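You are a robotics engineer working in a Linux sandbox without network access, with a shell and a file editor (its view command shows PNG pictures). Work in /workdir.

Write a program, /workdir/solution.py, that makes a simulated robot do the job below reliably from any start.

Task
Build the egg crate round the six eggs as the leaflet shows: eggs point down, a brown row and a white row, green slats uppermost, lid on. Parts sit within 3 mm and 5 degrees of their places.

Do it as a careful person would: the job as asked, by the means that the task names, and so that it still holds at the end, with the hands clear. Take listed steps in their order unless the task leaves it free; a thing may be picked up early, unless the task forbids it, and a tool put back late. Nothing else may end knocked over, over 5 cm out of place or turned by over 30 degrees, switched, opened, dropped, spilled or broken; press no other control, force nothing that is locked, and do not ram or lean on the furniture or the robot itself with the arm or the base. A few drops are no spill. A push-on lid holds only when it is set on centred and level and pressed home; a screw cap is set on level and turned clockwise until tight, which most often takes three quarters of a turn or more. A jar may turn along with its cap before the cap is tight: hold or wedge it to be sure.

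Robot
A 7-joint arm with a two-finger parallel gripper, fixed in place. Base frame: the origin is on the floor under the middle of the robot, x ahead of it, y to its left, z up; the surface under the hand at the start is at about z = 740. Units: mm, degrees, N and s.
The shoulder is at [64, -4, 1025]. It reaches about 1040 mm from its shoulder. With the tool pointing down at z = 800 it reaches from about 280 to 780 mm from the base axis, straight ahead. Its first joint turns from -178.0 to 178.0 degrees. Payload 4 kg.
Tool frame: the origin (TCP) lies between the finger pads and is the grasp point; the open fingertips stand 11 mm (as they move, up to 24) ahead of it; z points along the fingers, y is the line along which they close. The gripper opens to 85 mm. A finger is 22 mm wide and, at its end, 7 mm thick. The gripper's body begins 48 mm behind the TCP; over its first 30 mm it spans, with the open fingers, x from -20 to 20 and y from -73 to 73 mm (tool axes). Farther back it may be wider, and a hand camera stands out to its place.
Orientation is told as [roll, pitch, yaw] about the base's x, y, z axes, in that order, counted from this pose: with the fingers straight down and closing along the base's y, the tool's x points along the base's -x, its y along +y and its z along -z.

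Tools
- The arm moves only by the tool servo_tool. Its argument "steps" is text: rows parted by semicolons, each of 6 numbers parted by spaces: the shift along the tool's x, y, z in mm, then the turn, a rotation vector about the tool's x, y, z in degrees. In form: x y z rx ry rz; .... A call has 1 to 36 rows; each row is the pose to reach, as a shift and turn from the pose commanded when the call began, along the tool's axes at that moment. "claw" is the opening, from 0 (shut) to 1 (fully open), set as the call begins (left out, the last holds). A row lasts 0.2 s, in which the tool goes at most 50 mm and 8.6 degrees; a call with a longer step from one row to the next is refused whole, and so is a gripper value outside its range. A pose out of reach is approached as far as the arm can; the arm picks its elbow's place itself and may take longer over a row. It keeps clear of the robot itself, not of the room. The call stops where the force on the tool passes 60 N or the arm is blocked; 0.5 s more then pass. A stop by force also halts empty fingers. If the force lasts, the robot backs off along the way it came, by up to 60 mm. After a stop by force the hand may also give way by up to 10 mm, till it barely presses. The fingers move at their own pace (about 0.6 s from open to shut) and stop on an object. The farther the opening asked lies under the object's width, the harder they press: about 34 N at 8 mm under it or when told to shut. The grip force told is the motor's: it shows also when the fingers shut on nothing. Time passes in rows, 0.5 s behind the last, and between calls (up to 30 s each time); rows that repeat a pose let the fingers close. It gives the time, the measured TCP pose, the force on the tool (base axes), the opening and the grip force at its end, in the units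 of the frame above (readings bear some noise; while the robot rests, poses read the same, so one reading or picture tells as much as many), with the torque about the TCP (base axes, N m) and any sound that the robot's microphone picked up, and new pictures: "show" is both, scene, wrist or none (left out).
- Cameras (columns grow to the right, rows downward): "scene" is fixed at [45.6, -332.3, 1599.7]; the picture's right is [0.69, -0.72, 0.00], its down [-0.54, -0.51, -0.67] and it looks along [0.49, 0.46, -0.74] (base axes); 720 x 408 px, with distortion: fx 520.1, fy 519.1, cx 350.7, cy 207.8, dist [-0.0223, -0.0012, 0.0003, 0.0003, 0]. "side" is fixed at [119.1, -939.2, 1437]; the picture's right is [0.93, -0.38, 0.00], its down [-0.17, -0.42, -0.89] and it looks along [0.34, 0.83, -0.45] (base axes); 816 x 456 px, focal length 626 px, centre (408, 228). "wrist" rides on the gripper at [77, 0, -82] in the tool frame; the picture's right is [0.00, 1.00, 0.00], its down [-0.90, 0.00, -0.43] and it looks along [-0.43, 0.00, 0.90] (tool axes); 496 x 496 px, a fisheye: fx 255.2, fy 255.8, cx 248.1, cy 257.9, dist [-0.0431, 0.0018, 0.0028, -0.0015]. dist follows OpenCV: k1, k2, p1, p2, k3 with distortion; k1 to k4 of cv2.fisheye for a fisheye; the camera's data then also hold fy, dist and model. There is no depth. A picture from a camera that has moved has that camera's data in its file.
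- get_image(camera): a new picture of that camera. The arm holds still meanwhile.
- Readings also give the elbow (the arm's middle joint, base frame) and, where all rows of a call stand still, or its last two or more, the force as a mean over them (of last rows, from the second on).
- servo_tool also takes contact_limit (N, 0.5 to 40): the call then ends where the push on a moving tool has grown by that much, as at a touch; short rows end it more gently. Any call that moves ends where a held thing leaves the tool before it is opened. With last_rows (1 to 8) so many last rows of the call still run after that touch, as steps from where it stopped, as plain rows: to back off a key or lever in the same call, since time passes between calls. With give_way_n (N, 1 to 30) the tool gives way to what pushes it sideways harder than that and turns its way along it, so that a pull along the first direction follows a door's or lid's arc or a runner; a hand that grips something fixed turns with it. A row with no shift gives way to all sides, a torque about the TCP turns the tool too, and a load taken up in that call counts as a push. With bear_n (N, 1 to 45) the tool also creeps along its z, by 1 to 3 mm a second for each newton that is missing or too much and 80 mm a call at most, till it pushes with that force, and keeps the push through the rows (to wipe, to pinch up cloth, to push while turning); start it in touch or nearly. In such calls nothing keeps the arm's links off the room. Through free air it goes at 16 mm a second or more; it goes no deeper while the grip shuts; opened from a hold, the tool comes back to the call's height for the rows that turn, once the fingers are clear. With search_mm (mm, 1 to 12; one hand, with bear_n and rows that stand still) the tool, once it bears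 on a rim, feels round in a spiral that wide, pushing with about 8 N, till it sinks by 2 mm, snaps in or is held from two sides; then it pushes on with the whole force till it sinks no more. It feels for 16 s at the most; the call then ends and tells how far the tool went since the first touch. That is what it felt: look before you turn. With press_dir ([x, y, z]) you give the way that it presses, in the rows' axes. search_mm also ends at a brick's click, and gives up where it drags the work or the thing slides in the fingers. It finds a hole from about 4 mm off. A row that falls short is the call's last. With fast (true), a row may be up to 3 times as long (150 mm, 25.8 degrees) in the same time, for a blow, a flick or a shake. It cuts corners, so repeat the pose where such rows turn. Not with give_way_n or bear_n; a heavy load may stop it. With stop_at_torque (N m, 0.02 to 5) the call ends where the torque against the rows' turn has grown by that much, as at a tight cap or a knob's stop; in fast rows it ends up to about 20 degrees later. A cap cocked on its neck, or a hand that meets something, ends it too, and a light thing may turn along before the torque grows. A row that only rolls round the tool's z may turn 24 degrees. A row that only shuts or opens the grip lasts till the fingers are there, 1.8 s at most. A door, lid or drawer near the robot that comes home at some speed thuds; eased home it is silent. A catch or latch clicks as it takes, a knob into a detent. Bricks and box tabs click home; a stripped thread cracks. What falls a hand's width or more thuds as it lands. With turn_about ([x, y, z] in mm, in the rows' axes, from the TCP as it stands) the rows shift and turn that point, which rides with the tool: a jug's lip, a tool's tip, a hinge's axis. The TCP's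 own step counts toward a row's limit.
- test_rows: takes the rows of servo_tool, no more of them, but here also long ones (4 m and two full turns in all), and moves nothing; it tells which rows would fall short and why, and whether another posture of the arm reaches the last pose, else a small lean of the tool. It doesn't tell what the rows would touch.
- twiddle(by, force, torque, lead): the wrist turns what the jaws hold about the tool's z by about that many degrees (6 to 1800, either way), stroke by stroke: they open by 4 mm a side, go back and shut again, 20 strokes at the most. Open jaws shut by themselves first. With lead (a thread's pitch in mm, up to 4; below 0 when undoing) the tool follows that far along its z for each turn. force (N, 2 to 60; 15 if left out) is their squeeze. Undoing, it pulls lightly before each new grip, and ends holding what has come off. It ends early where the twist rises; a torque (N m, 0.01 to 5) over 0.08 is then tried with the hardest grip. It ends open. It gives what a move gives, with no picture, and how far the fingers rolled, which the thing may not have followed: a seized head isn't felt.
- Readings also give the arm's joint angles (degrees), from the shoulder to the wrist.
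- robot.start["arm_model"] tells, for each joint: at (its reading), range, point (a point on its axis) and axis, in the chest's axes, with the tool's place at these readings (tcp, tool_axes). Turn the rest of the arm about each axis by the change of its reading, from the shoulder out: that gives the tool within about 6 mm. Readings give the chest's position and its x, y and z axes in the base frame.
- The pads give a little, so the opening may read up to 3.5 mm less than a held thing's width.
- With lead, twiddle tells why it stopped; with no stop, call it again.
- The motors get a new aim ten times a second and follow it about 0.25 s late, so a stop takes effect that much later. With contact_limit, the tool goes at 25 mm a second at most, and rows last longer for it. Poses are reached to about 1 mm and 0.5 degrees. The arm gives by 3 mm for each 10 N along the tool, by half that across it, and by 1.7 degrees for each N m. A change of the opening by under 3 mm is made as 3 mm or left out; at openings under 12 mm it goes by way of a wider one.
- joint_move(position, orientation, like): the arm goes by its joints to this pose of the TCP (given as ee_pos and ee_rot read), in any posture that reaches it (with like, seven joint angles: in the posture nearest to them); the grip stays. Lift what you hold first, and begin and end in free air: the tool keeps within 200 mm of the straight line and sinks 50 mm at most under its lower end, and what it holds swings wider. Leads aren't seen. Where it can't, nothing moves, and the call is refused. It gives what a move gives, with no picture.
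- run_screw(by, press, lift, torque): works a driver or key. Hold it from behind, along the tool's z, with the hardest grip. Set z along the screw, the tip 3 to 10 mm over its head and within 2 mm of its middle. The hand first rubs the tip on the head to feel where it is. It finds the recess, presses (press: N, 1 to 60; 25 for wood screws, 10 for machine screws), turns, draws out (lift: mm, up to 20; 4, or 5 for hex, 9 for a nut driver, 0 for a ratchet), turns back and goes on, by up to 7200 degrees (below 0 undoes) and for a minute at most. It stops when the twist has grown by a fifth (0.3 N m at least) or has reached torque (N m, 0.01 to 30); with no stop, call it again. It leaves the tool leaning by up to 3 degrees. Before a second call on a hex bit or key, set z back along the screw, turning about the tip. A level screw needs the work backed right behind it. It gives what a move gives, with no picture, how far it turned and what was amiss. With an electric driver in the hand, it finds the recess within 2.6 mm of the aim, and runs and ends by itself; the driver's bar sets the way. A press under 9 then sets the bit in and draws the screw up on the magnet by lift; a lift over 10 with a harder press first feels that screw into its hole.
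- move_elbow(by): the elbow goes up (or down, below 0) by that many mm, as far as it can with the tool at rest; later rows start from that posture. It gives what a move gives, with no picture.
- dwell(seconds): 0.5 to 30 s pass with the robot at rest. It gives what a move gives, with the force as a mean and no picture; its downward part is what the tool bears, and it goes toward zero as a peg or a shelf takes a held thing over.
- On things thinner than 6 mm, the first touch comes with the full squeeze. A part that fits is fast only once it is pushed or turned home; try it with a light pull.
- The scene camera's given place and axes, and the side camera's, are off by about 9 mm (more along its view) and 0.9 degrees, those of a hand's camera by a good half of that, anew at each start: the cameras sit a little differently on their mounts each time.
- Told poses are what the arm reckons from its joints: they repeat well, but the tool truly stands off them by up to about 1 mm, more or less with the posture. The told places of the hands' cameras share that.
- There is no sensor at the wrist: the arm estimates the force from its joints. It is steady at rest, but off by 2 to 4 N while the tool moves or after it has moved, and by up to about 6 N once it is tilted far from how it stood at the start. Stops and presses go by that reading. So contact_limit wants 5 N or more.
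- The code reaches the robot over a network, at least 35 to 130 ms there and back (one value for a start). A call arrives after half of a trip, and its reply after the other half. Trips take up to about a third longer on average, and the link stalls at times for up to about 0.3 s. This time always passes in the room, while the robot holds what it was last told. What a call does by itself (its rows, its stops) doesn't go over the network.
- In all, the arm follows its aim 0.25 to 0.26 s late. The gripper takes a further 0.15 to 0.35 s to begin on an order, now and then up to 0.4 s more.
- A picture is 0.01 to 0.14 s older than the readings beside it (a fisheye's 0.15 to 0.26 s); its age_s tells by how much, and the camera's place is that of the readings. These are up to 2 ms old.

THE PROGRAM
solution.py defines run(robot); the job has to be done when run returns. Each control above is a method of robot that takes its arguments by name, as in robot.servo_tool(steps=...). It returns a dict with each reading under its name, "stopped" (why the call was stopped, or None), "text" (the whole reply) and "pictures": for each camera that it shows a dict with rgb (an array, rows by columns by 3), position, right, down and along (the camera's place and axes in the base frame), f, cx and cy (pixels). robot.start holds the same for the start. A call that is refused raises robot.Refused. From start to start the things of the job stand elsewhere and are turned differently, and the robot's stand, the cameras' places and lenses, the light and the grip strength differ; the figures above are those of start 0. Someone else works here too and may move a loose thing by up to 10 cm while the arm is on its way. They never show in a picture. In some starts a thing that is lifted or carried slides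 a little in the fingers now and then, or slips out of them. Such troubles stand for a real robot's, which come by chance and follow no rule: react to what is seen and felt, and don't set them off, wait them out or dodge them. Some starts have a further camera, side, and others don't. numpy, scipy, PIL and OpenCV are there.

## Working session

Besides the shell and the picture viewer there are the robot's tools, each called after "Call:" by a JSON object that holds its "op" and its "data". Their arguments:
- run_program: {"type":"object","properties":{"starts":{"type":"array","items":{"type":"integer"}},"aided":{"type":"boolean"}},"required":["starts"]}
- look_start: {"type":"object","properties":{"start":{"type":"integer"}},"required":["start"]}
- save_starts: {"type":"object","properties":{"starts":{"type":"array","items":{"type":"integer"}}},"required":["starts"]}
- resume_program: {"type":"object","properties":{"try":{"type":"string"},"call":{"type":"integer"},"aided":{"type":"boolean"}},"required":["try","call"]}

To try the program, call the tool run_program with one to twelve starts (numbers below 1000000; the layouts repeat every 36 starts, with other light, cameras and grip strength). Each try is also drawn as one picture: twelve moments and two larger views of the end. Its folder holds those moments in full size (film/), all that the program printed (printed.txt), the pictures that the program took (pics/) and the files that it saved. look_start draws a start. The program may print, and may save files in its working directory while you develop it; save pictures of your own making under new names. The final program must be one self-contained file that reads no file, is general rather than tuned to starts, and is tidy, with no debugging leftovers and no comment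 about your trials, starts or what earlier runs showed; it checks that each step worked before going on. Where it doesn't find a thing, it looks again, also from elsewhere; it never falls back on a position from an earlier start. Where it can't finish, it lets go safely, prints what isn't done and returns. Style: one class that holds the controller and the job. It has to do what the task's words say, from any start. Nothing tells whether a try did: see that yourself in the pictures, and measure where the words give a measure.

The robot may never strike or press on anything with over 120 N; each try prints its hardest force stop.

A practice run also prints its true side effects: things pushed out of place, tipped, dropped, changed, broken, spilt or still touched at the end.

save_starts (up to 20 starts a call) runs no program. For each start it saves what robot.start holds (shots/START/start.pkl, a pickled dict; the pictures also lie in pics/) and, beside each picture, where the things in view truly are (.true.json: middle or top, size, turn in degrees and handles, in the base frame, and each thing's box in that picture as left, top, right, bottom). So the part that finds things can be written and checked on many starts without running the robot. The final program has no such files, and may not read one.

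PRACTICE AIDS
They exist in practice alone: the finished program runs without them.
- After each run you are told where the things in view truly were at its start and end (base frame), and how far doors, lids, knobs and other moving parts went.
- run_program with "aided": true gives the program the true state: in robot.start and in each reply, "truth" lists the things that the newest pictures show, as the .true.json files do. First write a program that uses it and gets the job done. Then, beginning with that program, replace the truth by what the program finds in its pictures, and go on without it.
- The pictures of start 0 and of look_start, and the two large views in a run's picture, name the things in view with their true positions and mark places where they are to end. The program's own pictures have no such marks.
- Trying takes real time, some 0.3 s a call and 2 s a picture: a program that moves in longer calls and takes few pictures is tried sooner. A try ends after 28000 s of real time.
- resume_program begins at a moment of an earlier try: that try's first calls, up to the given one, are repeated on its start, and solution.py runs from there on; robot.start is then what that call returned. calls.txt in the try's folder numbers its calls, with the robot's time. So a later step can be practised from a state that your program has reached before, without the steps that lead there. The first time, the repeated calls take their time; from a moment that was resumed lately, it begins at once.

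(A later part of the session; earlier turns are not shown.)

```bash
cd /workdir; cat src/c_lost.py src/d_end.py src/z_dev.py
```

```text
    # ------------------------------------------------------------ finding what has fallen

    def views_round(self, spot):
        """Three pictures of a spot. The hand stays over the table and in front of the leaflet."""
        over = shift(min(spot[0], 740), np.clip(spot[1], -170, 740), self.table)
        yaw = bearing(over)
        leans = sorted(range(0, 60, 5), key=lambda lean: abs(lean - 20 - (spot[0] - over[0, 3]) / 10))
        views = []
        for offset in (-95, -110, 250), (-5, 0, 250), (-95, 110, 250):
            poses = [self.viewpoint(carry(over @ turn(z=yaw), offset), 0, yaw - 180, lean) for lean in leans]
            self.travel(within_reach(min(poses, key=lambda pose: norm((within_reach(pose) - pose)[:3, 3]))))
            views.append(self.look())
        return views

    def mask_known(self, thing, views):
        """Masks in the views the leaflet, the table's near edge and all edges that belong to other things."""
        others = self.others(thing)
        for view in views:
            camera = inv(view.tool @ self.mount)
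            spots = table_points(view, inv(camera), self.table, 4)
            covered = hidden(spots.reshape(-1, 3), inv(camera)[:3, 3], [(LEAFLET, self.leaflet.pose)])
            free = ~covered.reshape(spots.shape[:2]) & (carry(inv(self.leaflet.pose), spots)[..., 1] > -TABLE_DEPTH)
            view.mask = cv2.resize(cv2.erode(free.astype(np.uint8), None), view.mask.shape[::-1])
            solids = [(model, camera @ pose) for model, pose in others]
            tracks = [edge_tracks(view, egg_outline(inv(pose)[:3, 3]) if model is EGG else model, pose,
                                  [solid for solid in solids if solid[1] is not pose], 1) for model, pose in solids]
            for pixel in np.concatenate([track.pixels for track in tracks]):
                cv2.circle(view.mask, np.rint(pixel).astype(int).tolist(), 2, 0, -1)
        return views

    def guesses(self, thing, views, spot, span):
        """Poses round a spot, likeliest first, at which the views show something like the thing."""
        shots = [(view, view.tool @ self.mount, [(view.hand, view.tool)]) for view in views]
        if thing.model is EGG:
            line = np.linspace(-span, span, 101)
            points = np.array([(spot[0] + x, spot[1] + y, self.table + z) for x in line for y in line for z in (22, 38, 56)])
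            likeness = egg_likeness(shots, points, thing.colour)
            for other in self.eggs:
                likeness[(other is not thing) & (norm(points - carry(self.where(other), [0, 0, EGG_WAIST])) < 36)] = 0
            dbg('  blob', points[likeness.argmax()], likeness.max())
            return [shift(*point) @ shift(z=-EGG_MIDDLE) for point in apart(points[np.argsort(-likeness)], 45, 4)]
        signed, near = GREEN if GREEN in thing.model.tone else LIGHT, span < 200
        sweeps = [(signed, (0,), 2), (signed, (50, -50, 90), 3), (FAINT, (0, 90), 3)]
        ranked = []
        for tone, rolls, cell in [(FAINT, (0, 8, -8), 3)] if thing is self.lid else sweeps if near else sweeps[1:]:
            attitudes = [shift(z=z) @ turn(y=pitch) @ turn(x=roll) @ shift(z=-thing.pivot) for z, pitch, roll
                         in product(range(2, 100 if near else 40, 6), (0, 7, -7, 15, -15, 23, -23) if near else (0,), rolls)]
            attitudes = [pose for pose in attitudes if carry(pose, thing.model.points)[:, 2].min() > -4]
            models = [tipped(thing.model, pose, tone) for pose in attitudes]
            found = search(shots, models, shift(*spot[:2], self.table), span, 90, cell)
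            dbg('  sweep', sorted([round(float(f.score), 2) for f in found])[::-1][:20:3])
            ranked.append([found[i].pose @ attitudes[i] for i in np.argsort([-f.score for f in found])[:6]])
        return list(chain(*zip(*ranked)))

    def fit_fallen(self, thing, views, guesses):
        """The best fit, free in all directions, from these guesses, each also turned over."""
        def best(poses, count, spreads=WIDE, looseness=FALLEN_EGG if thing.model is EGG else FALLEN):
            fits = [self.measure(thing, views, looseness, pose, spreads, tone) for pose in poses for tone in tones]
            return sorted(fits, key=lambda found: -found.share * found.count / (found.count + 100))[:count]

        tones = (SHELL,) if thing.model is EGG else (ANY, FAINT)
        if thing.model is EGG:
            turns = [turn(z=yaw) @ turn(y=tilt) for tilt in (45, 100) for yaw in range(0, 360, 60)] + [turn(), turn(y=180)]
        else:
            turns = [shift(z=edge) @ turn(x=roll) @ shift(z=-edge)
                     for edge, roll in [(0, 0), *product((-14, 0, 14), (25, -25) if thing is not self.lid else ())]]
        fits = best(guesses, 3)
        fits = best([turned(thing, found.pose, rotation) for found in fits for rotation in turns], 4)
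        for count in (2, 1):
            fits = best([found.pose for found in fits], count, NARROW)
        found = fits[0]
        if thing.model is EGG or thing is self.lid:
            return found
        slid = best([found.pose @ shift(x) for x in range(-42, 43, 3)], 2, (1.5,), FIXED)
        found = best([other.pose for other in slid + [found]], 1, NARROW)[0]
        middle = carry(found.pose, [0, 0, thing.pivot])
        if abs(found.pose[2, 1]) > 0.96 and abs(found.pose[2, 0]) < 0.05 and middle[2] < self.table + 7:
            flat = self.level(shift(*middle) @ turn(z=heading(found.pose)), thing.width / 2) @ turn(x=90)
            found = best([flat @ shift(z=-thing.pivot)], 1, NARROW, FLAT)[0]
        ways_up = [found.pose, turned(thing, found.pose, turn(x=180))]
        dbg('  ways up', [(round(float(f.share), 3), f.pose[:3, 2]) for f in best(ways_up, 2, (1,), FIXED)])
        return best(ways_up if thing.notched else [max(ways_up, key=lambda pose: pose[2, 2])], 1, (1,), FIXED)[0]

    def search_round(self, thing, spot, likely):
        """Looks for a thing round a spot and at some likely poses. Returns its pose, or None."""
        views = self.mask_known(thing, self.views_round(spot))
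        dbg_drop(self, thing, views)
        found = self.fit_fallen(thing, views, likely)
        if found.share < 0.65 or not any(matches(thing, found.pose, pose) for pose in likely):
            found = self.fit_fallen(thing, views, [found.pose] + self.guesses(thing, views, spot, 110))
        if found.share > 0.35 and norm(found.pose[:2, 3] - spot[:2]) > 80:
            found = self.fit_fallen(thing, self.mask_known(thing, self.views_round(found.pose[:3, 3])), [found.pose])
        dbg_found(self, thing, found, views)
        return found.pose if found.share > 0.48 and found.count > 40 else None

    def search_everywhere(self, thing):
        for x in (476, 580, 390):
            guesses = self.guesses(thing, self.mask_known(thing, self.overview(x)), (620, 280), 560)
            for spot in apart(np.array(guesses)[:, :3, 3], 100, 3):
                pose = self.search_round(thing, spot, [min(guesses, key=lambda guess: norm(guess[:3, 3] - spot))])
                if pose is not None:
                    return pose
        raise RuntimeError('it is not to be seen')

    def refind(self, thing):
        """Finds a thing that may have fallen. It no longer counts as fallen if it stands as it should somewhere."""
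        last = self.where(thing)
        stands = [(parent, pose) for parent, pose in ((self.frame, thing.place), thing.home) if parent]
        pose = self.search_round(thing, last[:3, 3], [last] + [parent.pose @ pose for parent, pose in stands])
        pose = self.search_everywhere(thing) if pose is None else pose
        thing.parent, thing.pose = None, pose
        for parent, place in stands:
            if matches(thing, pose, parent.pose @ place):
                thing.parent, thing.pose, thing.fallen = parent, place, False
        if thing.fallen and thing.model is not EGG and matches(thing, pose, self.level(pose)):
            thing.pose = self.level(pose) @ turn(z=180 * (heading(pose) > 0))
            thing.fallen = thing is not self.lid and not self.easy_to_take(thing, thing.pose)
        dbg('FOUND at', thing.parent and thing.parent.name, thing.fallen)

    # ------------------------------------------------------------ setting right what has fallen

    def in_the_way(self, tool, opening, solids):
        """Whether the open hand would meet the table or a solid on its way to this pose."""
        hand = hand_model(round(opening))
        near = tool @ shift(z=-APPROACH)
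        poses = [tool, tool @ shift(z=-APPROACH / 2)] + [shift(z=z) @ near for z in (0, 20, 45)]
        solids = [solid for solid in solids if norm(solid[1][:2, 3] - tool[:2, 3]) < 380]
        return (carry(tool, corners(hand))[:, 2].min() < self.table - 1.5
                or any(meet(hand, model, inv(pose) @ place) for pose in poses for model, place in solids))

    def easy_to_take(self, part, pose):
        pick = pose @ grip_pose(part.along, part.top - 11, 15, part.width)
        return strain(pick) < 1.05 and not self.in_the_way(pick, 18, self.others(part))

    def rests(self, thing):
        """Where a thing can be set down: poses upright, on end and lying. Eggs go to their nests."""
        yaws = [turn(z=yaw) for yaw in range(0, 360, 30)]
        if thing.model is EGG:
            upright = [self.tray.pose @ thing.home[1] @ yaw for yaw in yaws]
            return upright, [], [turned(thing, pose, turn(y=tilt)) for pose in upright for tilt in (90, -90)]
        taken = np.concatenate([carry(pose, model.points) for model, pose in self.others(thing)])
        spots = [shift(x, y, self.table) for x in (360, 400, 440) for y in range(-100, 560, 80)]
        room = [norm((taken - spot[:3, 3])[:, :2]).min() for spot in spots]
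        spots = [spot for spot, r in zip(spots, room) if r > min(130, max(room) - 10)][-8:]
        upright = [spot @ yaw for spot in spots for yaw in yaws]

        def tipped_over(height, *rotations):
            return [shift(z=height) @ pose @ r @ shift(z=-thing.pivot) for pose in upright for r in rotations]

        def handy(pose):
            across = pose @ turn(z=180 * (heading(pose) > 0))
            return abs(heading(across) + 90) < 35 and strain(across @ grip_pose(0, 15, 15, 6)) < 0.93

        return (list(filter(handy, upright)),
                tipped_over(thing.model.high[:, 0].max(), turn(y=90), turn(y=-90)), tipped_over(9, turn(x=90), turn(x=-90)))

    def ways(self, thing, pose, goals):
        """Grips and goals, easiest first, for bringing a thing from a pose to one of the goals."""
        others = self.others(thing)
        grips = egg_grips(pose) if thing.model is EGG else part_grips(thing)
        grips = [(strain(pose @ grip.tool), grip) for grip in grips]
        ways = [(max(first, strain(goal @ grip.tool)), grip, goal) for first, grip in grips if first < 1 for goal in goals]
        for _, grip, goal in sorted((way for way in ways if way[0] < 1), key=lambda way: way[0] + way[1].drawback):
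            if grip.free is None:
                grip.free = (all(norm(step_between(tool, pose @ grip.tool)) > 12 for tool in self.failed)
                             and not self.in_the_way(pose @ grip.tool, grip.opening, others + [(thing.model, pose)]))
            if grip.free and not self.in_the_way(goal @ grip.tool, grip.opening, others):
                yield grip, goal

    def plan(self, thing):
        """The next grip and goal on the way to standing a thing upright.

        A part that lies flat can be gripped by its edges only. It is stood on end,
        where its faces are free; that needs a grip that is known to be square.
        """
        pose = thing.pose
        upright, on_end, lying = self.rests(thing)
        square = abs(pose[2, 1]) > 0.9999

        @lru_cache(None)
        def leads_on(goal):
            return next(self.ways(thing, np.array(goal), upright), None)

        ways = chain(self.ways(thing, pose, upright),
                     (way for way in self.ways(thing, pose, lying if thing.model is EGG else on_end)
                      if (square or not way[0].by_edges) and leads_on(tuple(map(tuple, way[1])))),
                     self.ways(thing, pose, lying))
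        return next(ways, None)

    def plan_nudge(self, part):
        """A pose for a fingertip on a part, and the shortest way to slide it to where it can be gripped.

        A part that leans is taken to come flat under the finger.
        """
        others = self.others(part)
        waist = part.model.points[abs(part.model.points[:, 0]) < 20]
        top = shift(*carry(part.pose, [0, 0, part.pivot])[:2], carry(part.pose, waist)[:, 2].max())
        flat = turned(part, part.pose, turn(x=wrap(90 - np.degrees(np.arctan2(*part.pose[2, 1:3])), 180)))
        flat = shift(z=top[2, 3] - carry(flat, waist)[:, 2].max()) @ flat
        touches = [top @ turn(z=heading(flat) + yaw) @ grip_pose(-11 * (lean > 0), 11 * np.sin(np.radians(lean)), lean, 0)
                   for lean in range(0, 61, 15) for yaw in (0, 180, 90, 270)]
        touches = [touch for touch in touches if strain(touch) < 1 and not self.in_the_way(touch, 0, others)]
        upright, _, lying = self.rests(part)
        for distance, angle in product((10, 20, 35, 60, 100), (90, 270, 45, 135, 225, 315, 0, 180)):
            way = turn(z=heading(flat) + angle)[:3, 0] * distance
            path = [shift(*way * s) for s in np.linspace(1, 0, distance // 10, endpoint=False)]
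            if any(meet(part.model, model, inv(shift(z=4) @ step @ flat) @ place) for step in path for model, place in others):
                continue
            touch = next((t for t in touches if strain(path[0] @ t) < 1 and not self.in_the_way(path[0] @ t, 0, others)), None)
            if touch is not None and next(self.ways(part, path[0] @ flat, upright + lying), None):
                return touch, way * (1 + 4 / distance)
        raise RuntimeError('it cannot be gripped where it lies')

    def put_down(self, goal, opening):
        """Stands the held thing at the goal, eases off, lets it come to rest between the fingers and backs away."""
        put = goal @ inv(self.held.pose)
        self.swoop(shift(z=15) @ put)
        self.creep(shift(z=-3 if self.held.model is EGG else -9) @ put, row=1.5, contact_limit=10)
        dbg('set down', step_between(put, self.tool()), self.reply['ft_force'])
        self.move(shift(z=(self.tool() - put)[2, 3]) @ put)
        dbg('eased', step_between(put, self.tool()), self.reply['ft_force'])
        self.held.fallen = True
        self.release(self.held_width + 3.5)
        self.send([self.aim] * 4)
        self.grip(opening)
        self.move(within_reach(self.aim @ shift(z=-APPROACH)), pace=15)

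    def nudge(self, thing):
        touch, way = self.plan_nudge(thing)
        dbg('NUDGE', way, 'tilt', np.degrees(np.arccos(-touch[2, 2])))
        self.swoop(shift(z=APPROACH) @ touch, claw=0)
        self.creep(shift(z=-4) @ touch, contact_limit=12)
        dbg('  pressed', step_between(touch, self.tool()), self.reply['ft_force'])
        self.creep(shift(*way) @ self.aim, row=5)
        dbg('  dragged', step_between(self.aim, self.tool()), self.reply['ft_force'])
        thing.pose = shift(*way) @ thing.pose
        self.withdraw()

    def regrip(self, thing, grip, goal):
        dbg_plan(self, thing, grip, goal)
        self.failed.append(thing.pose @ grip.tool)
        self.swoop(thing.pose @ grip.tool @ shift(z=-APPROACH), claw=grip.opening / FULL_OPENING)
        found = self.measure(thing, [self.look()], AS_FOUND, tone=FAINT)
        if found.share < 0.3 and found.count > 15:
            raise RuntimeError('it is not where it lay')
        thing.pose = found.pose
        self.move(thing.pose @ grip.tool @ shift(z=-APPROACH / 2))
        self.seize(thing, thing.pose @ grip.tool, grip.width, 3)
        self.put_down(goal, grip.opening)
        self.failed.pop()

    def set_right(self, thing):
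        """Grips a fallen part or egg anew until it stands upright, on the table or in its nest."""
        for _ in range(7):
            if thing.model is EGG:
                thing.pose = tilted_about_y(thing.pose)
            way = self.plan(thing)
            self.unwind()
            if way:
                self.regrip(thing, *way)
            elif thing.model is EGG:
                raise RuntimeError('it cannot be gripped where it lies')
            else:
                self.nudge(thing)
            if thing.model is EGG or abs(thing.pose[2, 0]) < 0.9:
                self.unwind()
                self.grip(0)
                if not way:
                    self.locate(thing.home[0])
                self.refind(thing)
            if not thing.fallen:
                return
        raise RuntimeError('it does not stay upright')

    # ------------------------------------------------------------ the whole job

    def recover(self, thing):
        """After a step that went wrong: frees the hand, finds what the step needs and stands it upright."""
        if self.held:
            self.put_back()
        self.unwind()
        self.grip(0)
        if thing is not self.lid or self.frame.pose is None:
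            self.locate(self.frame)
        source = thing.home[0] or thing
        if not source.fallen:
            self.locate(source)
        if thing.fallen:
            self.refind(thing)
        if thing.fallen and thing is not self.lid:
            self.set_right(thing)

    @staticmethod
    def insist(action, tries):
        for _ in range(tries - 1):
            try:
                return action()
            except RuntimeError as trouble:
                dbg('TROUBLE again', trouble)
                print(f'Trying again, since {trouble}.')
        return action()

    def attempt(self, step, thing):
        """Brings a thing to its place, trying again when something goes wrong."""
        dbg('=====', thing.name, self.reply['time_s'])
        for _ in range(8):
            try:
                if thing.parent is not self.frame:
                    self.draw_frame_near()
                return step(thing)
            except RuntimeError as trouble:
                dbg('TROUBLE', thing.name, trouble, self.reply['time_s'], self.reply['ee_pos']); dbg_after(self, thing)
                print(f'The {thing.name}: {trouble}.')
                self.insist(lambda: self.recover(thing), 5)
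        raise RuntimeError(f'the {thing.name} could not be set in')

    def build(self):
        self.insist(self.survey, 3)
        steps = [(self.set_part, self.dividers), (self.set_egg, 2 * self.eggs), (self.set_part, self.slats),
                 (self.set_lid, [self.lid])]
        for step, things in steps:
            for thing in things:
                self.attempt(step, thing)

    def give_up(self, reason):
        """Puts down what is held, takes the hand away and tells what is not done."""
        missing = [t.name for t in self.dividers + self.eggs + self.slats + [self.lid] if not t.done]
        print(f'Stopped: {reason}. Not set in: {", ".join(missing)}.')
        dbg('FAILED', reason)
        try:
            if self.held:
                self.withdraw()
                self.put_back()
            self.withdraw(120)
        except RuntimeError as trouble:
            print(f'The hand could not be cleared: {trouble}.')


def run(robot):
    job = EggCrate(robot)
    try:
        job.build()
        print('The crate is built and its lid is on.')
    except RuntimeError as trouble:
        job.give_up(trouble)


import pickle as _pk, os as _os
np.set_printoptions(suppress=True, linewidth=200, precision=2)
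_log = open('dbg.txt', 'w'); _n = [0, 0, 0]
def dbg(*a, level=1):
    print(*[round(float(x), 2) if isinstance(x, (float, np.floating)) else x for x in a], file=_log, flush=True)
def dbg_call(job):
    _n[2] += 1
    r = job.reply
    if r['stopped']: dbg('STOPPED', r['stopped'], r['ee_pos'], r['ft_force'], r['grip_width'], 't', r['time_s'])
    for l in r['text'].split('\n'):
        if 'sound' in l or 'hear' in l or 'microphone' in l: dbg('SOUND', l, 't', r['time_s'])
def dbg_view(job, view, reply):
    _n[0] += 1; view.n = _n[0]; view.rgb = reply['pictures']['wrist']['rgb']
    tr = view.truth = reply.get('truth')
    if tr and job.held is not None:
        m = job.held.model; c = carry(job.where(job.held, view.tool), [0, 0, m.high[:, 2].max() / 2])
        t = min(tr, key=lambda t: norm(np.array(t.get('centre', [0, 0, 0])) - c))
        dbg('  TRUTH', t['name'], 'off', (np.array(t['centre']) - c) @ job.where(job.held, view.tool)[:3, :3], 'tilt', t.get('tilt'), 'w', job.reply['grip_width'], 't', job.reply['time_s'])
def dbg_fit(job, thing, shots, pose, r):
    if not _log: return
    dbg('  fit', _n[1] + 1, 'view', shots[0][0].n, thing.name, r.numbers, 'share %.2f/%d' % (r.share, r.count))
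    if len(shots) > 1: return
    for view, model, camera, solids in shots:
        _n[1] += 1
        v = Record(**{k: x for k, x in vars(view).items() if k not in ('image', 'rgb', 'mask')})
        if not _os.path.exists('view%04d.png' % view.n): cv2.imwrite('view%04d.png' % view.n, view.rgb[..., ::-1])
        _pk.dump((thing.name, v, model, camera @ pose, [(Record(low=m.low, high=m.high), p) for m, p in solids], job.mount), open('fit%04d.pkl' % _n[1], 'wb'))
def dbg_truth(job, view):
    out = []
    for t in view.truth or []:
        c = carry(inv(job.frame.pose), t['centre'])
        if abs(c[0]) < 100 and abs(c[1]) < 72 and 'frame' not in t['name']: out.append('%s %.1f %.1f %.1f t%s' % (t['name'], *c, t.get('tilt')))
    if out: dbg('   IN', '; '.join(out))
def dbg_state(job, name, **more):
    _pk.dump(({k: v for k, v in vars(job).items() if k not in ('robot', 'views', 'reply')}, more), open(name, 'wb'))
def dbg_after(job, thing):
    for cam in ('scene',):
        r = job.robot.get_image(camera=cam)
        for t in r.get('truth') or []:
            if t['name'].split()[-1] == thing.name.split()[-1]: dbg('   after', t['name'], t['centre'], t.get('yaw'), t.get('tilt'))
_drops = []
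def dbg_drop(job, thing, views):
    _drops.append(0)
    vs = [Record(**{k: x for k, x in vars(v).items() if k != 'image'}) for v in views]
    dbg_state(job, 'drop%d.pkl' % len(_drops), views=vs, index=[i for i, t in enumerate(job.things) if t is thing][0], truth=[t for v in views for t in v.truth or []])
def dbg_found(job, thing, found, views):
    c = carry(found.pose, [0, 0, 28.2 if thing.model is EGG else 16 if thing is job.lid else thing.pivot])
    tr = [t for v in views for t in v.truth or [] if thing.name.split()[-1] in t['name'] and 'frame' not in t['name']]
    t = min(tr, key=lambda t: norm(c - t['centre'])) if tr else dict(centre=c * 0, tilt=None)
    dbg('FOUND', thing.name, 'drop%d' % len(_drops), '%.2f/%d' % (found.share, found.count), c.round(), 'tilt %.0f pitch %.0f' % (np.degrees(np.arccos(np.clip(found.pose[2, 2], -1, 1))), np.degrees(np.arcsin(np.clip(found.pose[2, 0], -1, 1)))), '| err', (c - t['centre']).round(1), 'tilt', t['tilt'], 't', job.reply['time_s'])
def dbg_plan(job, thing, grip, goal):
    a, b = thing.pose @ grip.tool, goal @ grip.tool
    d = lambda p: '(yaw %.0f tilt %.0f cam %.1f strain %.2f)' % (tool_yaw(p), np.degrees(np.arccos(-p[2, 2])), p[2, 0], strain(p))
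    dbg('PLAN', 'edges' if grip.by_edges else 'faces', 'w %.0f/%.0f' % (grip.width, grip.opening), d(a), '->', d(b), goal[:3, 3].round(), 'up', goal[2, :3].round(1), 't', job.reply['time_s'])
```

```bash
cd /workdir; cat e17.py; cat st.sh; cat sub.py; cat e13.py; ls runs runs/* | head -80
```

```text
from e16 import *
from scipy.ndimage import uniform_filter1d
def end_marks(view,T,M,offs):
    half,top,w=M.high[:,0].max(),M.high[:,2].max(),M.high[:,1].max()
    def colour(along,across):
        P=np.stack(np.broadcast_arrays((offs-half)[:,None]+along,across,top),-1)
        return sample(view.image,project(view,carry(T,P)))
    def edge(a,b): return np.tanh(contrast(a-b,(a+b)/2,FAINT)/0.25).mean(1)
    mid=np.linspace(-w+1,w-1,5); run=np.linspace(1,4,7)
    def cross(at): return edge(colour(at+0.6,mid),colour(at-0.6,mid))
    def flank(at): return (edge(colour(at+0.6,[w+1.5,w+2.5]),colour(at-0.6,[w+1.5,w+2.5]))+edge(colour(at+0.6,[-w-1.5,-w-2.5]),colour(at-0.6,[-w-1.5,-w-2.5])))/2
    def sides(al): return sum(edge(colour(al,s*(w-0.8)),colour(al,s*(w+0.8))) for s in (1,-1))/2
    return np.array([cross(0),flank(0),cross(15)*(w>2.5),sides(run),sides(-run)])
offs=np.arange(-14,14.01,0.1)
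out=[]
for g in groups3('runs/028_start*'):
    if '82' in g['run'] or len(g['fits'])<3: continue
    E=[loadfit(g['run'],n) for n in g['fits'][:3]]; v,M,T,_=E[0]
    out.append((g,np.array([end_marks(e[0],T,M,offs) for e in E])))
pickle.dump((offs,out),open('v/ends.pkl','wb'))
for d in runs/$1_start*; do echo "## ${d#runs/}"; grep -E "${3:-TROUBLE|SOUND|FAILED|SLIDE|LATE|MOVED|CAUGHT|FOUND [^a]|DROP|PLAN|NUDGE|Error}" $d/dbg.txt | sed 's/; the commanded pose is now the measured one//' | grep -v 'TROUBLE.*dropped' | cut -c1-${2:-130} | uniq -w 40; done
def sub(path, pairs):
    s=open(path).read()
    for a,b in pairs:
        assert s.count(a)==1,(a,s.count(a))
        s=s.replace(a,b)
    open(path,'w').write(s)
from off import *
import json
LEAF = make_model([(-217,217,0,1,-1,0,LIGHT)] + [(-217,217,y+0.5,150,0,(y+15)*1.73,BLANK) for y in range(0,150,15)])
ims=[]
for d in sorted(glob.glob('runs/017_start*'))+sorted(glob.glob('runs/027_start*')):
    fs=sorted(glob.glob(d+'/pics/*wrist.png'))[1:4]; shots=[]
    for f in fs:
        c=json.load(open(f[:-3]+'json')); rgb=cv2.imread(f)[...,::-1]
        v=Record(image=cv2.GaussianBlur(rgb.astype(np.float32),(0,0),0.6),mask=np.ones((496,496),np.uint8),dist=np.array(c['dist']),focal=np.array([c['f'],c['fy']]),centre=np.array([c['cx'],c['cy']]))
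        shots.append((v,EggCrate.told_camera(c),[]))
    t0=time.time(); r=search(shots,[LEAF],shift(810,260,740)@turn(z=-90),120,12,2.0)[0]
    print(d,round(float(r.score),2),r.pose[:2,3],round(heading(r.pose),1),round(time.time()-t0,1))
    g=np.stack(np.meshgrid(np.arange(-650,651,3.),np.arange(150,-650,-3.),[0.]),-1)[:,:,0]
    P=carry(r.pose,g); out=0; W=1e-6
    for v,cam,_ in shots:
        l=carry(inv(cam),P); px=project(v,l); w=(in_lens(v,px,8)&(px[...,1]<400)&~((px[...,1]>285)&(abs(px[...,0]-248)<(px[...,1]-270)*1.2)))*norm(l)**-8.*1e20
        out=out+sample(v.image,px)*w[...,None]; W=W+w
    im=np.ascontiguousarray((out/W[...,None]).astype(np.uint8)[...,::-1])
    cv2.rectangle(im,(int((650-560)/3),50),(int((650+560)/3),int((150+560)/3)),(255,0,0),1)
    ims.append(im)
mont(ims,4,'v/m.png')
runs:
003_start0
004_start0
005_start0
006_start0
007_start1
007_start2
007_start3
007_start4
007_start5
007_start6
008_start4
009_start4
010_start4
011_start4
012_start12
012_start13
012_start22
012_start4
013_start0
013_start1
013_start12
013_start13
013_start14
013_start2
013_start3
013_start5
013_start6
013_start7
014_start13
014_start14
014_start3
015_start10
015_start11
015_start15
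015_start8
015_start9
016_start18
016_start2
016_start22
016_start8
017_start44
017_start45
017_start46
017_start47
017_start51
017_start52
017_start53
017_start54
017_start55
017_start56
017_start57
017_start59
018_start56
019_start54
019_start59
020_start45
020_start47
020_start56
021_start45
021_start47
021_start56
022_start37
022_start39
023_start37
024_start37
025_start37
026_start37
026_start39
027_start41
027_start43
027_start48
027_start50
028_start72
028_start73
028_start74
028_start75
028_start76
028_start77
028_start78
```

```bash
cd /workdir; cat e16.py; cat e18.py; cat off.py; cat ov.py; cat e2.py; ls runs/028_start82 | head -30; grep -n "" runs/028_start82/dbg.txt | head -70 | cut -c1-170
```

```text
from dev import *
import re
def groups3(pat):
  for d in sorted(glob.glob(pat)):
    L=open(d+'/dbg.txt').read().split('\n'); cur=None
    for i,l in enumerate(L):
        if l.startswith('gripped'):
            if cur and cur['fits']: yield cur
            cur=dict(run=d[5:],fits=[],truth=[],name=l[8:].rsplit(' ',1)[0],res='') if re.search('slat|divider',l) else None
        if cur is None: continue
        m=re.match(r'  fit (\d+) view \d+ (.*(divider|slat)) \[',l)
        if m and ('TRUTH' in L[i-1] or 'TRUTH' in L[i-2]): cur['fits'].append(int(m[1])); cur['name']=m[2]
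        m=re.search(r'TRUTH .* off \[\s*(\S+)',l)
        if m: cur['truth'].append(float(m[1]))
        if l.startswith(('TROUBLE','LEFT')) and not cur['res']: cur['res']=l[:7]
    if cur and cur['fits']: yield cur
if __name__=='__main__':
  rows=[]
  for g in groups3('runs/028_start*'):
    if '82' in g['run'] or len(g['fits'])<3: continue
    E=[loadfit(g['run'],n) for n in g['fits'][:3]]
    v,M,T,_=E[0]; half=M.high[:,0].max(); top=M.high[:,2].max()
    s=np.arange(-10,26,0.25); t=np.arange(-6,6.1,0.5)
    P=np.stack(np.meshgrid(-half+s,t,[top],indexing='ij'),-1)[:,:,0]
    im=np.hstack([sample(e[0].image,project(v,carry(T,P))) for e in E])[...,::-1].astype(np.uint8).copy()
    im[40,::4]=(255,0,0)
    im=np.vstack([np.zeros((10,im.shape[1],3),np.uint8),im]); cv2.putText(im,'%s:%d %s'%(g['run'][-2:],g['fits'][0],g['res'][:1]),(0,8),0,0.33,(255,255,255),1)
    rows.append(np.pad(im,((0,2),(0,4),(0,0))))
  print(len(rows)); mont(rows,22,'v/m.png')
import pickle,numpy as np
offs,out=pickle.load(open('v/ends.pkl','rb'))
for W in ([1,0,0,0,0],[1,0,.7,0,0],[1,-.5,.7,0,0],[1,0,.7,.5,-.5],[1,-.5,.7,.7,-.7]):
    print(W); bad=[];D={}; marg=[]
    for g,A in out:
        S=np.einsum('vko,k->vo',A,W); tot=S.mean(0)-0.004*abs(offs)
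        e=offs[tot.argmax()]; far=abs(offs-e)>1.5; m=tot.max()-tot[far].max(); marg.append(m)
        each=[offs[~far][s[~far].argmax()] for s in S]
        D.setdefault(g['name'].replace('long ','').replace('short ',''),[]).append((e,np.std(each)))
        if abs(e)>1.5 or m<0.1: bad.append('%s:%d%s %.1f/%.1f(%.2f)'%(g['run'][-2:],g['fits'][0],g['name'].split()[-2][0],e,g['truth'][0],m))
    print('  ',' '.join(bad)); print('   margin',np.percentile(marg,[0,5,20,50]).round(2),{k:np.median(v,0).round(2).tolist() for k,v in D.items()})
import os; os.environ['OMP_NUM_THREADS']='1'
import sys,pickle,glob,time,types
from mont import mont
S=types.ModuleType('S'); src=''.join(open('/workdir/src/'+f).read() for f in ('a_core.py','b_models.py','c_job.py','c_lost.py','d_end.py'))
S.dbg=lambda *a,**k: VERB and print(*a); VERB=False
for n in 'dbg_fit dbg_view dbg_call dbg_truth dbg_drop dbg_found dbg_plan'.split(): setattr(S,n,lambda *a,**k:None)
exec(src,S.__dict__); globals().update({k:v for k,v in vars(S).items() if not k.startswith('__')})
np.set_printoptions(suppress=True,linewidth=170,precision=1)
def load(path):
    st,m=pickle.load(open(path,'rb'))
    j=EggCrate.__new__(EggCrate); vars(j).update(st); j.reply=None; j.failed=[]
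    for t in j.things:
        if 'egg' in t.name and 'tray' not in t.name: t.model=EGG
        t.notched="divider" in t.name
        if 'rack' in t.name: t.model=rack_model(165,5) if 'long' in t.name else rack_model(109,6)
    for v in m['views']: v.image=cv2.GaussianBlur(v.rgb.astype(np.float32),(0,0),0.6); v.mask=np.ones((496,496),np.uint8)
    th=j.things[m['index']]
    if not hasattr(j,'leaflet'):
        import json; shots=[]
        for f in sorted(glob.glob(os.path.dirname(path)+'/pics/*wrist.png'))[1:4]:
            c=json.load(open(f[:-3]+'json')); rgb=cv2.imread(f)[...,::-1]
            v=Record(image=cv2.GaussianBlur(rgb.astype(np.float32),(0,0),0.6),mask=np.ones((496,496),np.uint8),dist=np.array(c['dist']),focal=np.array([c['f'],c['fy']]),centre=np.array([c['cx'],c['cy']]))
            shots.append((v,EggCrate.told_camera(c)@inv(j.told_mount)@j.mount,[]))
        j.leaflet=j.add('leaflet',LEAFLET); j.leaflet.pose=search(shots,[LEAFLET],shift(810,260,j.table)@ACROSS,200,12,2.0)[0].pose
    return j,j.things[m['index']],m['views'],m['truth']
def draw(j,th,v,pose,size=130,scale=2):
    im=cv2.resize(np.ascontiguousarray(v.rgb[...,::-1]),None,fx=scale,fy=scale,interpolation=cv2.INTER_CUBIC)
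    T=inv(v.tool@j.mount)@pose
    m=egg_outline(inv(T)[:3,3]) if th.model is EGG else th.model
    v2=Record(**{**vars(v),'mask':np.ones((496,496),np.uint8)})
    t=edge_tracks(v2,m,T,[],1)
    for p in t.pixels[::2]: cv2.circle(im,tuple(np.rint(((p+0.5)*scale-0.5)*16).astype(int).tolist()),16,(255,60,0),-1,cv2.LINE_AA,4)
    c=project(v,carry(T,[0,0,15]))*scale
    return cv2.getRectSubPix(im,(2*size*scale,2*size*scale),(float(c[0]),float(c[1])))
import sys
from dev import *
# ov.py run scale cols n[,n..] ...
run,scale,cols=sys.argv[1],float(sys.argv[2]),int(sys.argv[3])
mont([overlay([loadfit(run,int(n)) for n in a.rstrip('f').split(',')],scale,(0,0,496,420) if a.endswith('f') else None) for a in sys.argv[4:]],cols,'v/m.png')
from off import *
from multiprocessing import Pool
def job(path):
    j,th,views,tr=load(path); t0=time.time()
    spot=j.where(th)[:3,3]
    j.mask_known(th,views); t1=time.time()
    g=j.guesses(th,views,spot,110); t2=time.time()
    f=j.fit_fallen(th,views,g); t3=time.time()
    c=carry(f.pose,[0,0,28.2 if th.model is EGG else th.pivot])
    key=th.name.split()[-1]
    t=min([t for t in tr if key in t['name'] and 'frame' not in t['name']] or [dict(centre=[0,0,0],tilt=0,yaw=0)],key=lambda t:norm(c-t['centre']))
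    out=''
    if th is not j.lid:
        th.parent=None; th.pose=tilted_about_y(f.pose) if th.model is EGG else f.pose
        try:
            w=j.plan(th)
            if w is None:
                touch,way=j.plan_nudge(th); raise RuntimeError('nudge %s tilt %.0f'%(way.round(),np.degrees(np.arccos(-touch[2,2]))))
            grip,goal=w; a,b=th.pose@grip.tool,goal@grip.tool
            d = lambda p: '(y%.0f t%.0f s%.2f)' % (tool_yaw(p), np.degrees(np.arccos(-p[2, 2])), strain(p))
            out=' '.join(map(str,('edges' if grip.by_edges else 'faces','%.0f/%.0f d%.2f'%(grip.width,grip.opening,grip.drawback),d(a),d(b),goal[:2,3].round(),goal[2,:3].round())))
        except RuntimeError as e: out=str(e)
    print(path[9:-4],th.name,'%.2f/%d'%(f.share,f.count),c.round(),'tilt %.0f'%np.degrees(np.arccos(f.pose[2,2])),'p%.0f'%np.degrees(np.arcsin(f.pose[2,0])),'| err',c-t['centre'],t['tilt'],'T %.0f %.0f %.0f'%(t2-t1,t3-t2,time.time()-t3),out,flush=True)
    return draw(j,th,views[1],f.pose,100,1 if len(sys.argv)>2 else 2)
if __name__=='__main__':
    P=sorted(sum([glob.glob('runs/'+a) for a in sys.argv[1:]],[]))
    with Pool(2) as p: ims=p.map(job,P,1)
    mont(ims,8,'v/m.png')
calls.txt
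dbg.txt
film
film.png
fit0001.pkl
fit0002.pkl
fit0003.pkl
fit0004.pkl
fit0005.pkl
fit0006.pkl
fit0007.pkl
fit0008.pkl
fit0009.pkl
fit0010.pkl
fit0011.pkl
fit0012.pkl
fit0013.pkl
fit0014.pkl
fit0015.pkl
fit0016.pkl
fit0017.pkl
fit0018.pkl
fit0019.pkl
fit0020.pkl
fit0021.pkl
fit0022.pkl
fit0023.pkl
fit0024.pkl
fit0025.pkl
fit0026.pkl
1:move [447.4 105.4 960. ] 0 err [-0.2 -0.3  0.   0.   0.   0. ] st 470 t 3.2
2:unwound [6.5, 15.9, -6.1, 91.7, 4.5, 62.8, -13.9]
3:move [ 476.02 -100.01  997.02] -180 err [-0.28 -0.01  1.3   0.14 -0.3   0.11] st 419 t 13.7
4:move [475.97 229.99 996.99] -180 err [ 0.46 -0.91 -0.59  0.32 -0.05  0.1 ] st 467 t 16.9
5:move [475.99 560.03 997.05] 180 err [ 0.95 -0.47 -1.41  0.37 -0.15  0.08] st 692 t 20.2
6:move [542.11 213.55 937.69] -156 err [ 0.91 -0.13 -0.1   0.07  0.17  0.21] st 468 t 25.4
7:  fit 1 view 4 frame [-2.52 -1.34 -2.31  0.77  0.14  0.24] share 0.85/916
8:  fit 2 view 4 frame [-2.52 -1.34 12.67  0.77  0.14  0.24] share 0.85/917
9:  fit 3 view 4 frame [ -2.51  -1.34 -17.31   0.77   0.15   0.24] share 0.85/916
10:  fit 4 view 4 frame [-0.    0.01 -0.01  0.01  0.    0.  ] share 0.85/917
11:move [585.95 250.35 878.15] 180 err [ 0.06 -0.55 -0.47  0.16 -0.22 -0.03] st 486 t 28.0
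12:  fit 5 view 5 frame [-0.59  0.37 -0.56  0.94  0.16  0.06] share 0.89/858
13:move [639.99 249.03 880.57] 180 err [ 0.01 -0.27 -0.43  0.13  0.01 -0.12] st 652 t 30.9
14:  fit 6 view 6 frame [-0.1  -0.74 -1.74  0.77  0.01 -0.1 ] share 0.86/871
15:move [610.29 206.77 874.85] -100 err [0.32 0.05 0.13 0.05 0.13 0.04] st 539 t 36.3
16:  fit 7 view 7 frame [ 0.8   0.48 -0.3   0.3   0.7  -0.01] share 0.90/715
17:move [614.36 271.59 880.56] -90 err [ 0.11 -0.16  0.06 -0.01  0.18 -0.02] st 639 t 39.4
18:  fit 8 view 8 frame [ 0.59 -0.61 -1.53  0.06  0.51 -0.05] share 0.91/574
19:move [593.23 255.01 880.54] -15 err [ 0.06  0.49  0.14 -0.06 -0.12  0.19] st 613 t 44.3
20:  fit 9 view 9 frame [-0.7   0.99 -1.81 -0.65  0.13  0.04] share 0.85/772
21:move [552.84 262.33 865.82] -15 err [-0.19  0.4  -0.34 -0.07  0.3   0.23] st 504 t 47.0
22:  fit 10 view 10 frame [ 0.64  2.63 -2.41 -0.61  0.24  0.01] share 0.89/848
23:calib [ 0.97 -0.1  -0.5  -0.68  0.15 -0.08 -0.78  2.14 -0.08  0.13] rms [0.22 0.09 0.2  0.19 0.11 0.07]
24:move [ 576.69 -133.37  921.57] 165 err [-0.5  -0.26  0.   -0.06 -0.2   0.04] st 467 t 59.4
25:  fit 11 view 11 egg tray [ 1.29 -0.25  0.72 -0.   -0.02 -0.23] share 0.80/490
26:  fit 12 view 11 egg tray [ 1.23 -0.26  0.47 -0.   -0.01 -0.22] share 0.80/490
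27:  fit 13 view 11 egg tray [ 1.19 -0.26  0.22 -0.01 -0.01 -0.22] share 0.81/490
28:  fit 14 view 11 egg tray [-0.02 -0.01  0.11 -0.   -0.01 -0.  ] share 0.81/490
29:move [550.82 442.32 921.51] -138 err [-0.29 -0.42  0.23 -0.04  0.2   0.04] st 586 t 70.3
30:  fit 15 view 12 short rack [2.38 0.87 0.63 0.03 0.   2.11] share 0.65/1101
31:  fit 16 view 12 short rack [2.43 0.87 0.29 0.01 0.   2.11] share 0.65/1102
32:  fit 17 view 12 short rack [ 2.47  0.87 -0.05 -0.    0.    2.11] share 0.64/1102
33:  fit 18 view 12 short rack [0.06 0.   0.09 0.   0.   0.01] share 0.65/1102
34:move [481.92  -3.35 922.  ] 179 err [ 0.24 -0.15 -0.13  0.05 -0.23 -0.13] st 367 t 80.8
35:  fit 19 view 13 long rack [ 4.29 -0.91  0.51  0.02 -0.   -1.03] share 0.56/1367
36:  fit 20 view 13 long rack [ 4.34 -0.94  0.2  -0.01 -0.01 -1.04] share 0.56/1366
37:  fit 21 view 13 long rack [ 4.38 -0.96 -0.12 -0.03 -0.02 -1.05] share 0.56/1367
38:  fit 22 view 13 long rack [ 0.07 -0.03  0.18 -0.01 -0.01 -0.01] share 0.56/1367
39:move [480.36 624.75 908.8 ] -124 err [-0.04 -0.16 -0.01 -0.14  0.19 -0.  ] st 670 t 89.7
40:  fit 23 view 14 lid [-0.06  1.44 -0.78  0.   -0.01 -0.92] share 0.95/236
41:  fit 24 view 14 lid [-0.01  1.47 -0.98  0.01 -0.02 -0.93] share 0.96/236
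42:  fit 25 view 14 lid [ 0.06  1.49 -1.11  0.01 -0.02 -0.97] share 0.95/236
43:  fit 26 view 14 lid [-0.1  -0.05 -0.53  0.   -0.01  0.02] share 0.96/236
44:move [ 573.8  -132.68  952.22] 165 err [-0.02 -0.59 -0.09  0.06 -0.03  0.12] st 477 t 96.5
45:  fit 27 view 15 egg tray [ 0.1   0.24 -0.08 -0.   -0.    0.04] share 0.82/508
46:eggs [0.69 0.26 0.78 0.26 0.78 0.28]
47:===== long divider 96.5
48:GRIP long divider (15, 0, 0)
49:move [648.21 -29.57 828.25] -98 err [ 0.36 -0.36 -0.06 -0.01  0.13 -0.02] st 597 t 102.2
50:  fit 28 view 16 long rack [-0.31 -0.5   0.04  0.02 -0.02 -0.06] share 0.71/1050
51:  fit 29 view 16 long divider [ 0.03  0.08 -0.   -0.   -0.   -0.05] share 0.69/137
52:move [647.77 -29.39 803.24] -98 err [-0.22  0.48 -0.53 -0.1   0.11 -0.12] st 592 t 103.7
53:gripped long divider 4.0 36.3 [ 0.05  0.19 -0.04 -0.08  0.1  -0.09]
54:move [647.85 -29.4  833.24] -98 err [ 0.03  0.54  0.16  0.01  0.09 -0.1 ] st 597 t 108.9
55:  TRUTH cross divider off [-28.53  -0.04   0.02] tilt 0 w 4.0 t 108.9
56:  fit 30 view 17 long divider [-0.02  0.29  0.    0.02 -0.    0.04] share 0.46/89
57:move [616.12 241.05 880.11] -81 err [-0.2   0.15  0.06 -0.3  -0.03 -0.02] st 611 t 112.4
58:  TRUTH cross divider off [-28.29  -0.47   0.09] tilt 0 w 4.0 t 112.4
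59:  fit 31 view 18 frame [0.17 0.28 0.23 0.   0.01 0.02] share 0.89/481
60:  fit 32 view 18 long divider [ 0.   -0.01  0.01 -0.    0.    0.  ] share 0.62/89
61:move [616.52 240.93 806.29] -81 err [ 0.12 -0.39  0.44 -0.05 -0.02 -0.01] st 597 t 114.4
62:  TRUTH egg crate frame off [0.35 0.52 6.23] tilt 0 w 4.0 t 114.4
63:  fit 33 view 19 frame [ 0.2  -0.07 -0.18  0.01 -0.03  0.05] share 0.81/510
64:  fit 34 view 19 long divider [ 0.14 -0.01 -0.   -0.   -0.01  0.  ] share 0.66/89
65:move [616.46 240.89 799.59] -81 err [-0.18  0.12  0.25  0.03 -0.02  0.08] st 596 t 115.7
66:work 9.5 at [ 0.05  0.32  0.08 -0.08 -0.01 -0.09] F [-0.6, 0.2, 1.0] [0.18, -0.17, 0.16]
67:work 5.6 at [-0.03  0.5   0.2   0.02 -0.01 -0.12] F [-0.7, 0.5, 0.7] [0.05, -0.12, 0.24]
68:work 5.0 at [ 0.12  0.71 -0.42 -0.08 -0.01 -0.09] F [-0.4, 0.1, 0.3] [0.15, -0.09, 0.2]
69:down [ 0.09  0.58  0.08  0.02 -0.01 -0.12] [-1.5, 0.0, 4.2]
70:move [550.62 202.95 864.96] -81 err [ 0.47  0.24 -0.54 -0.05 -0.02 -0.03] st 536 t 124.7
```

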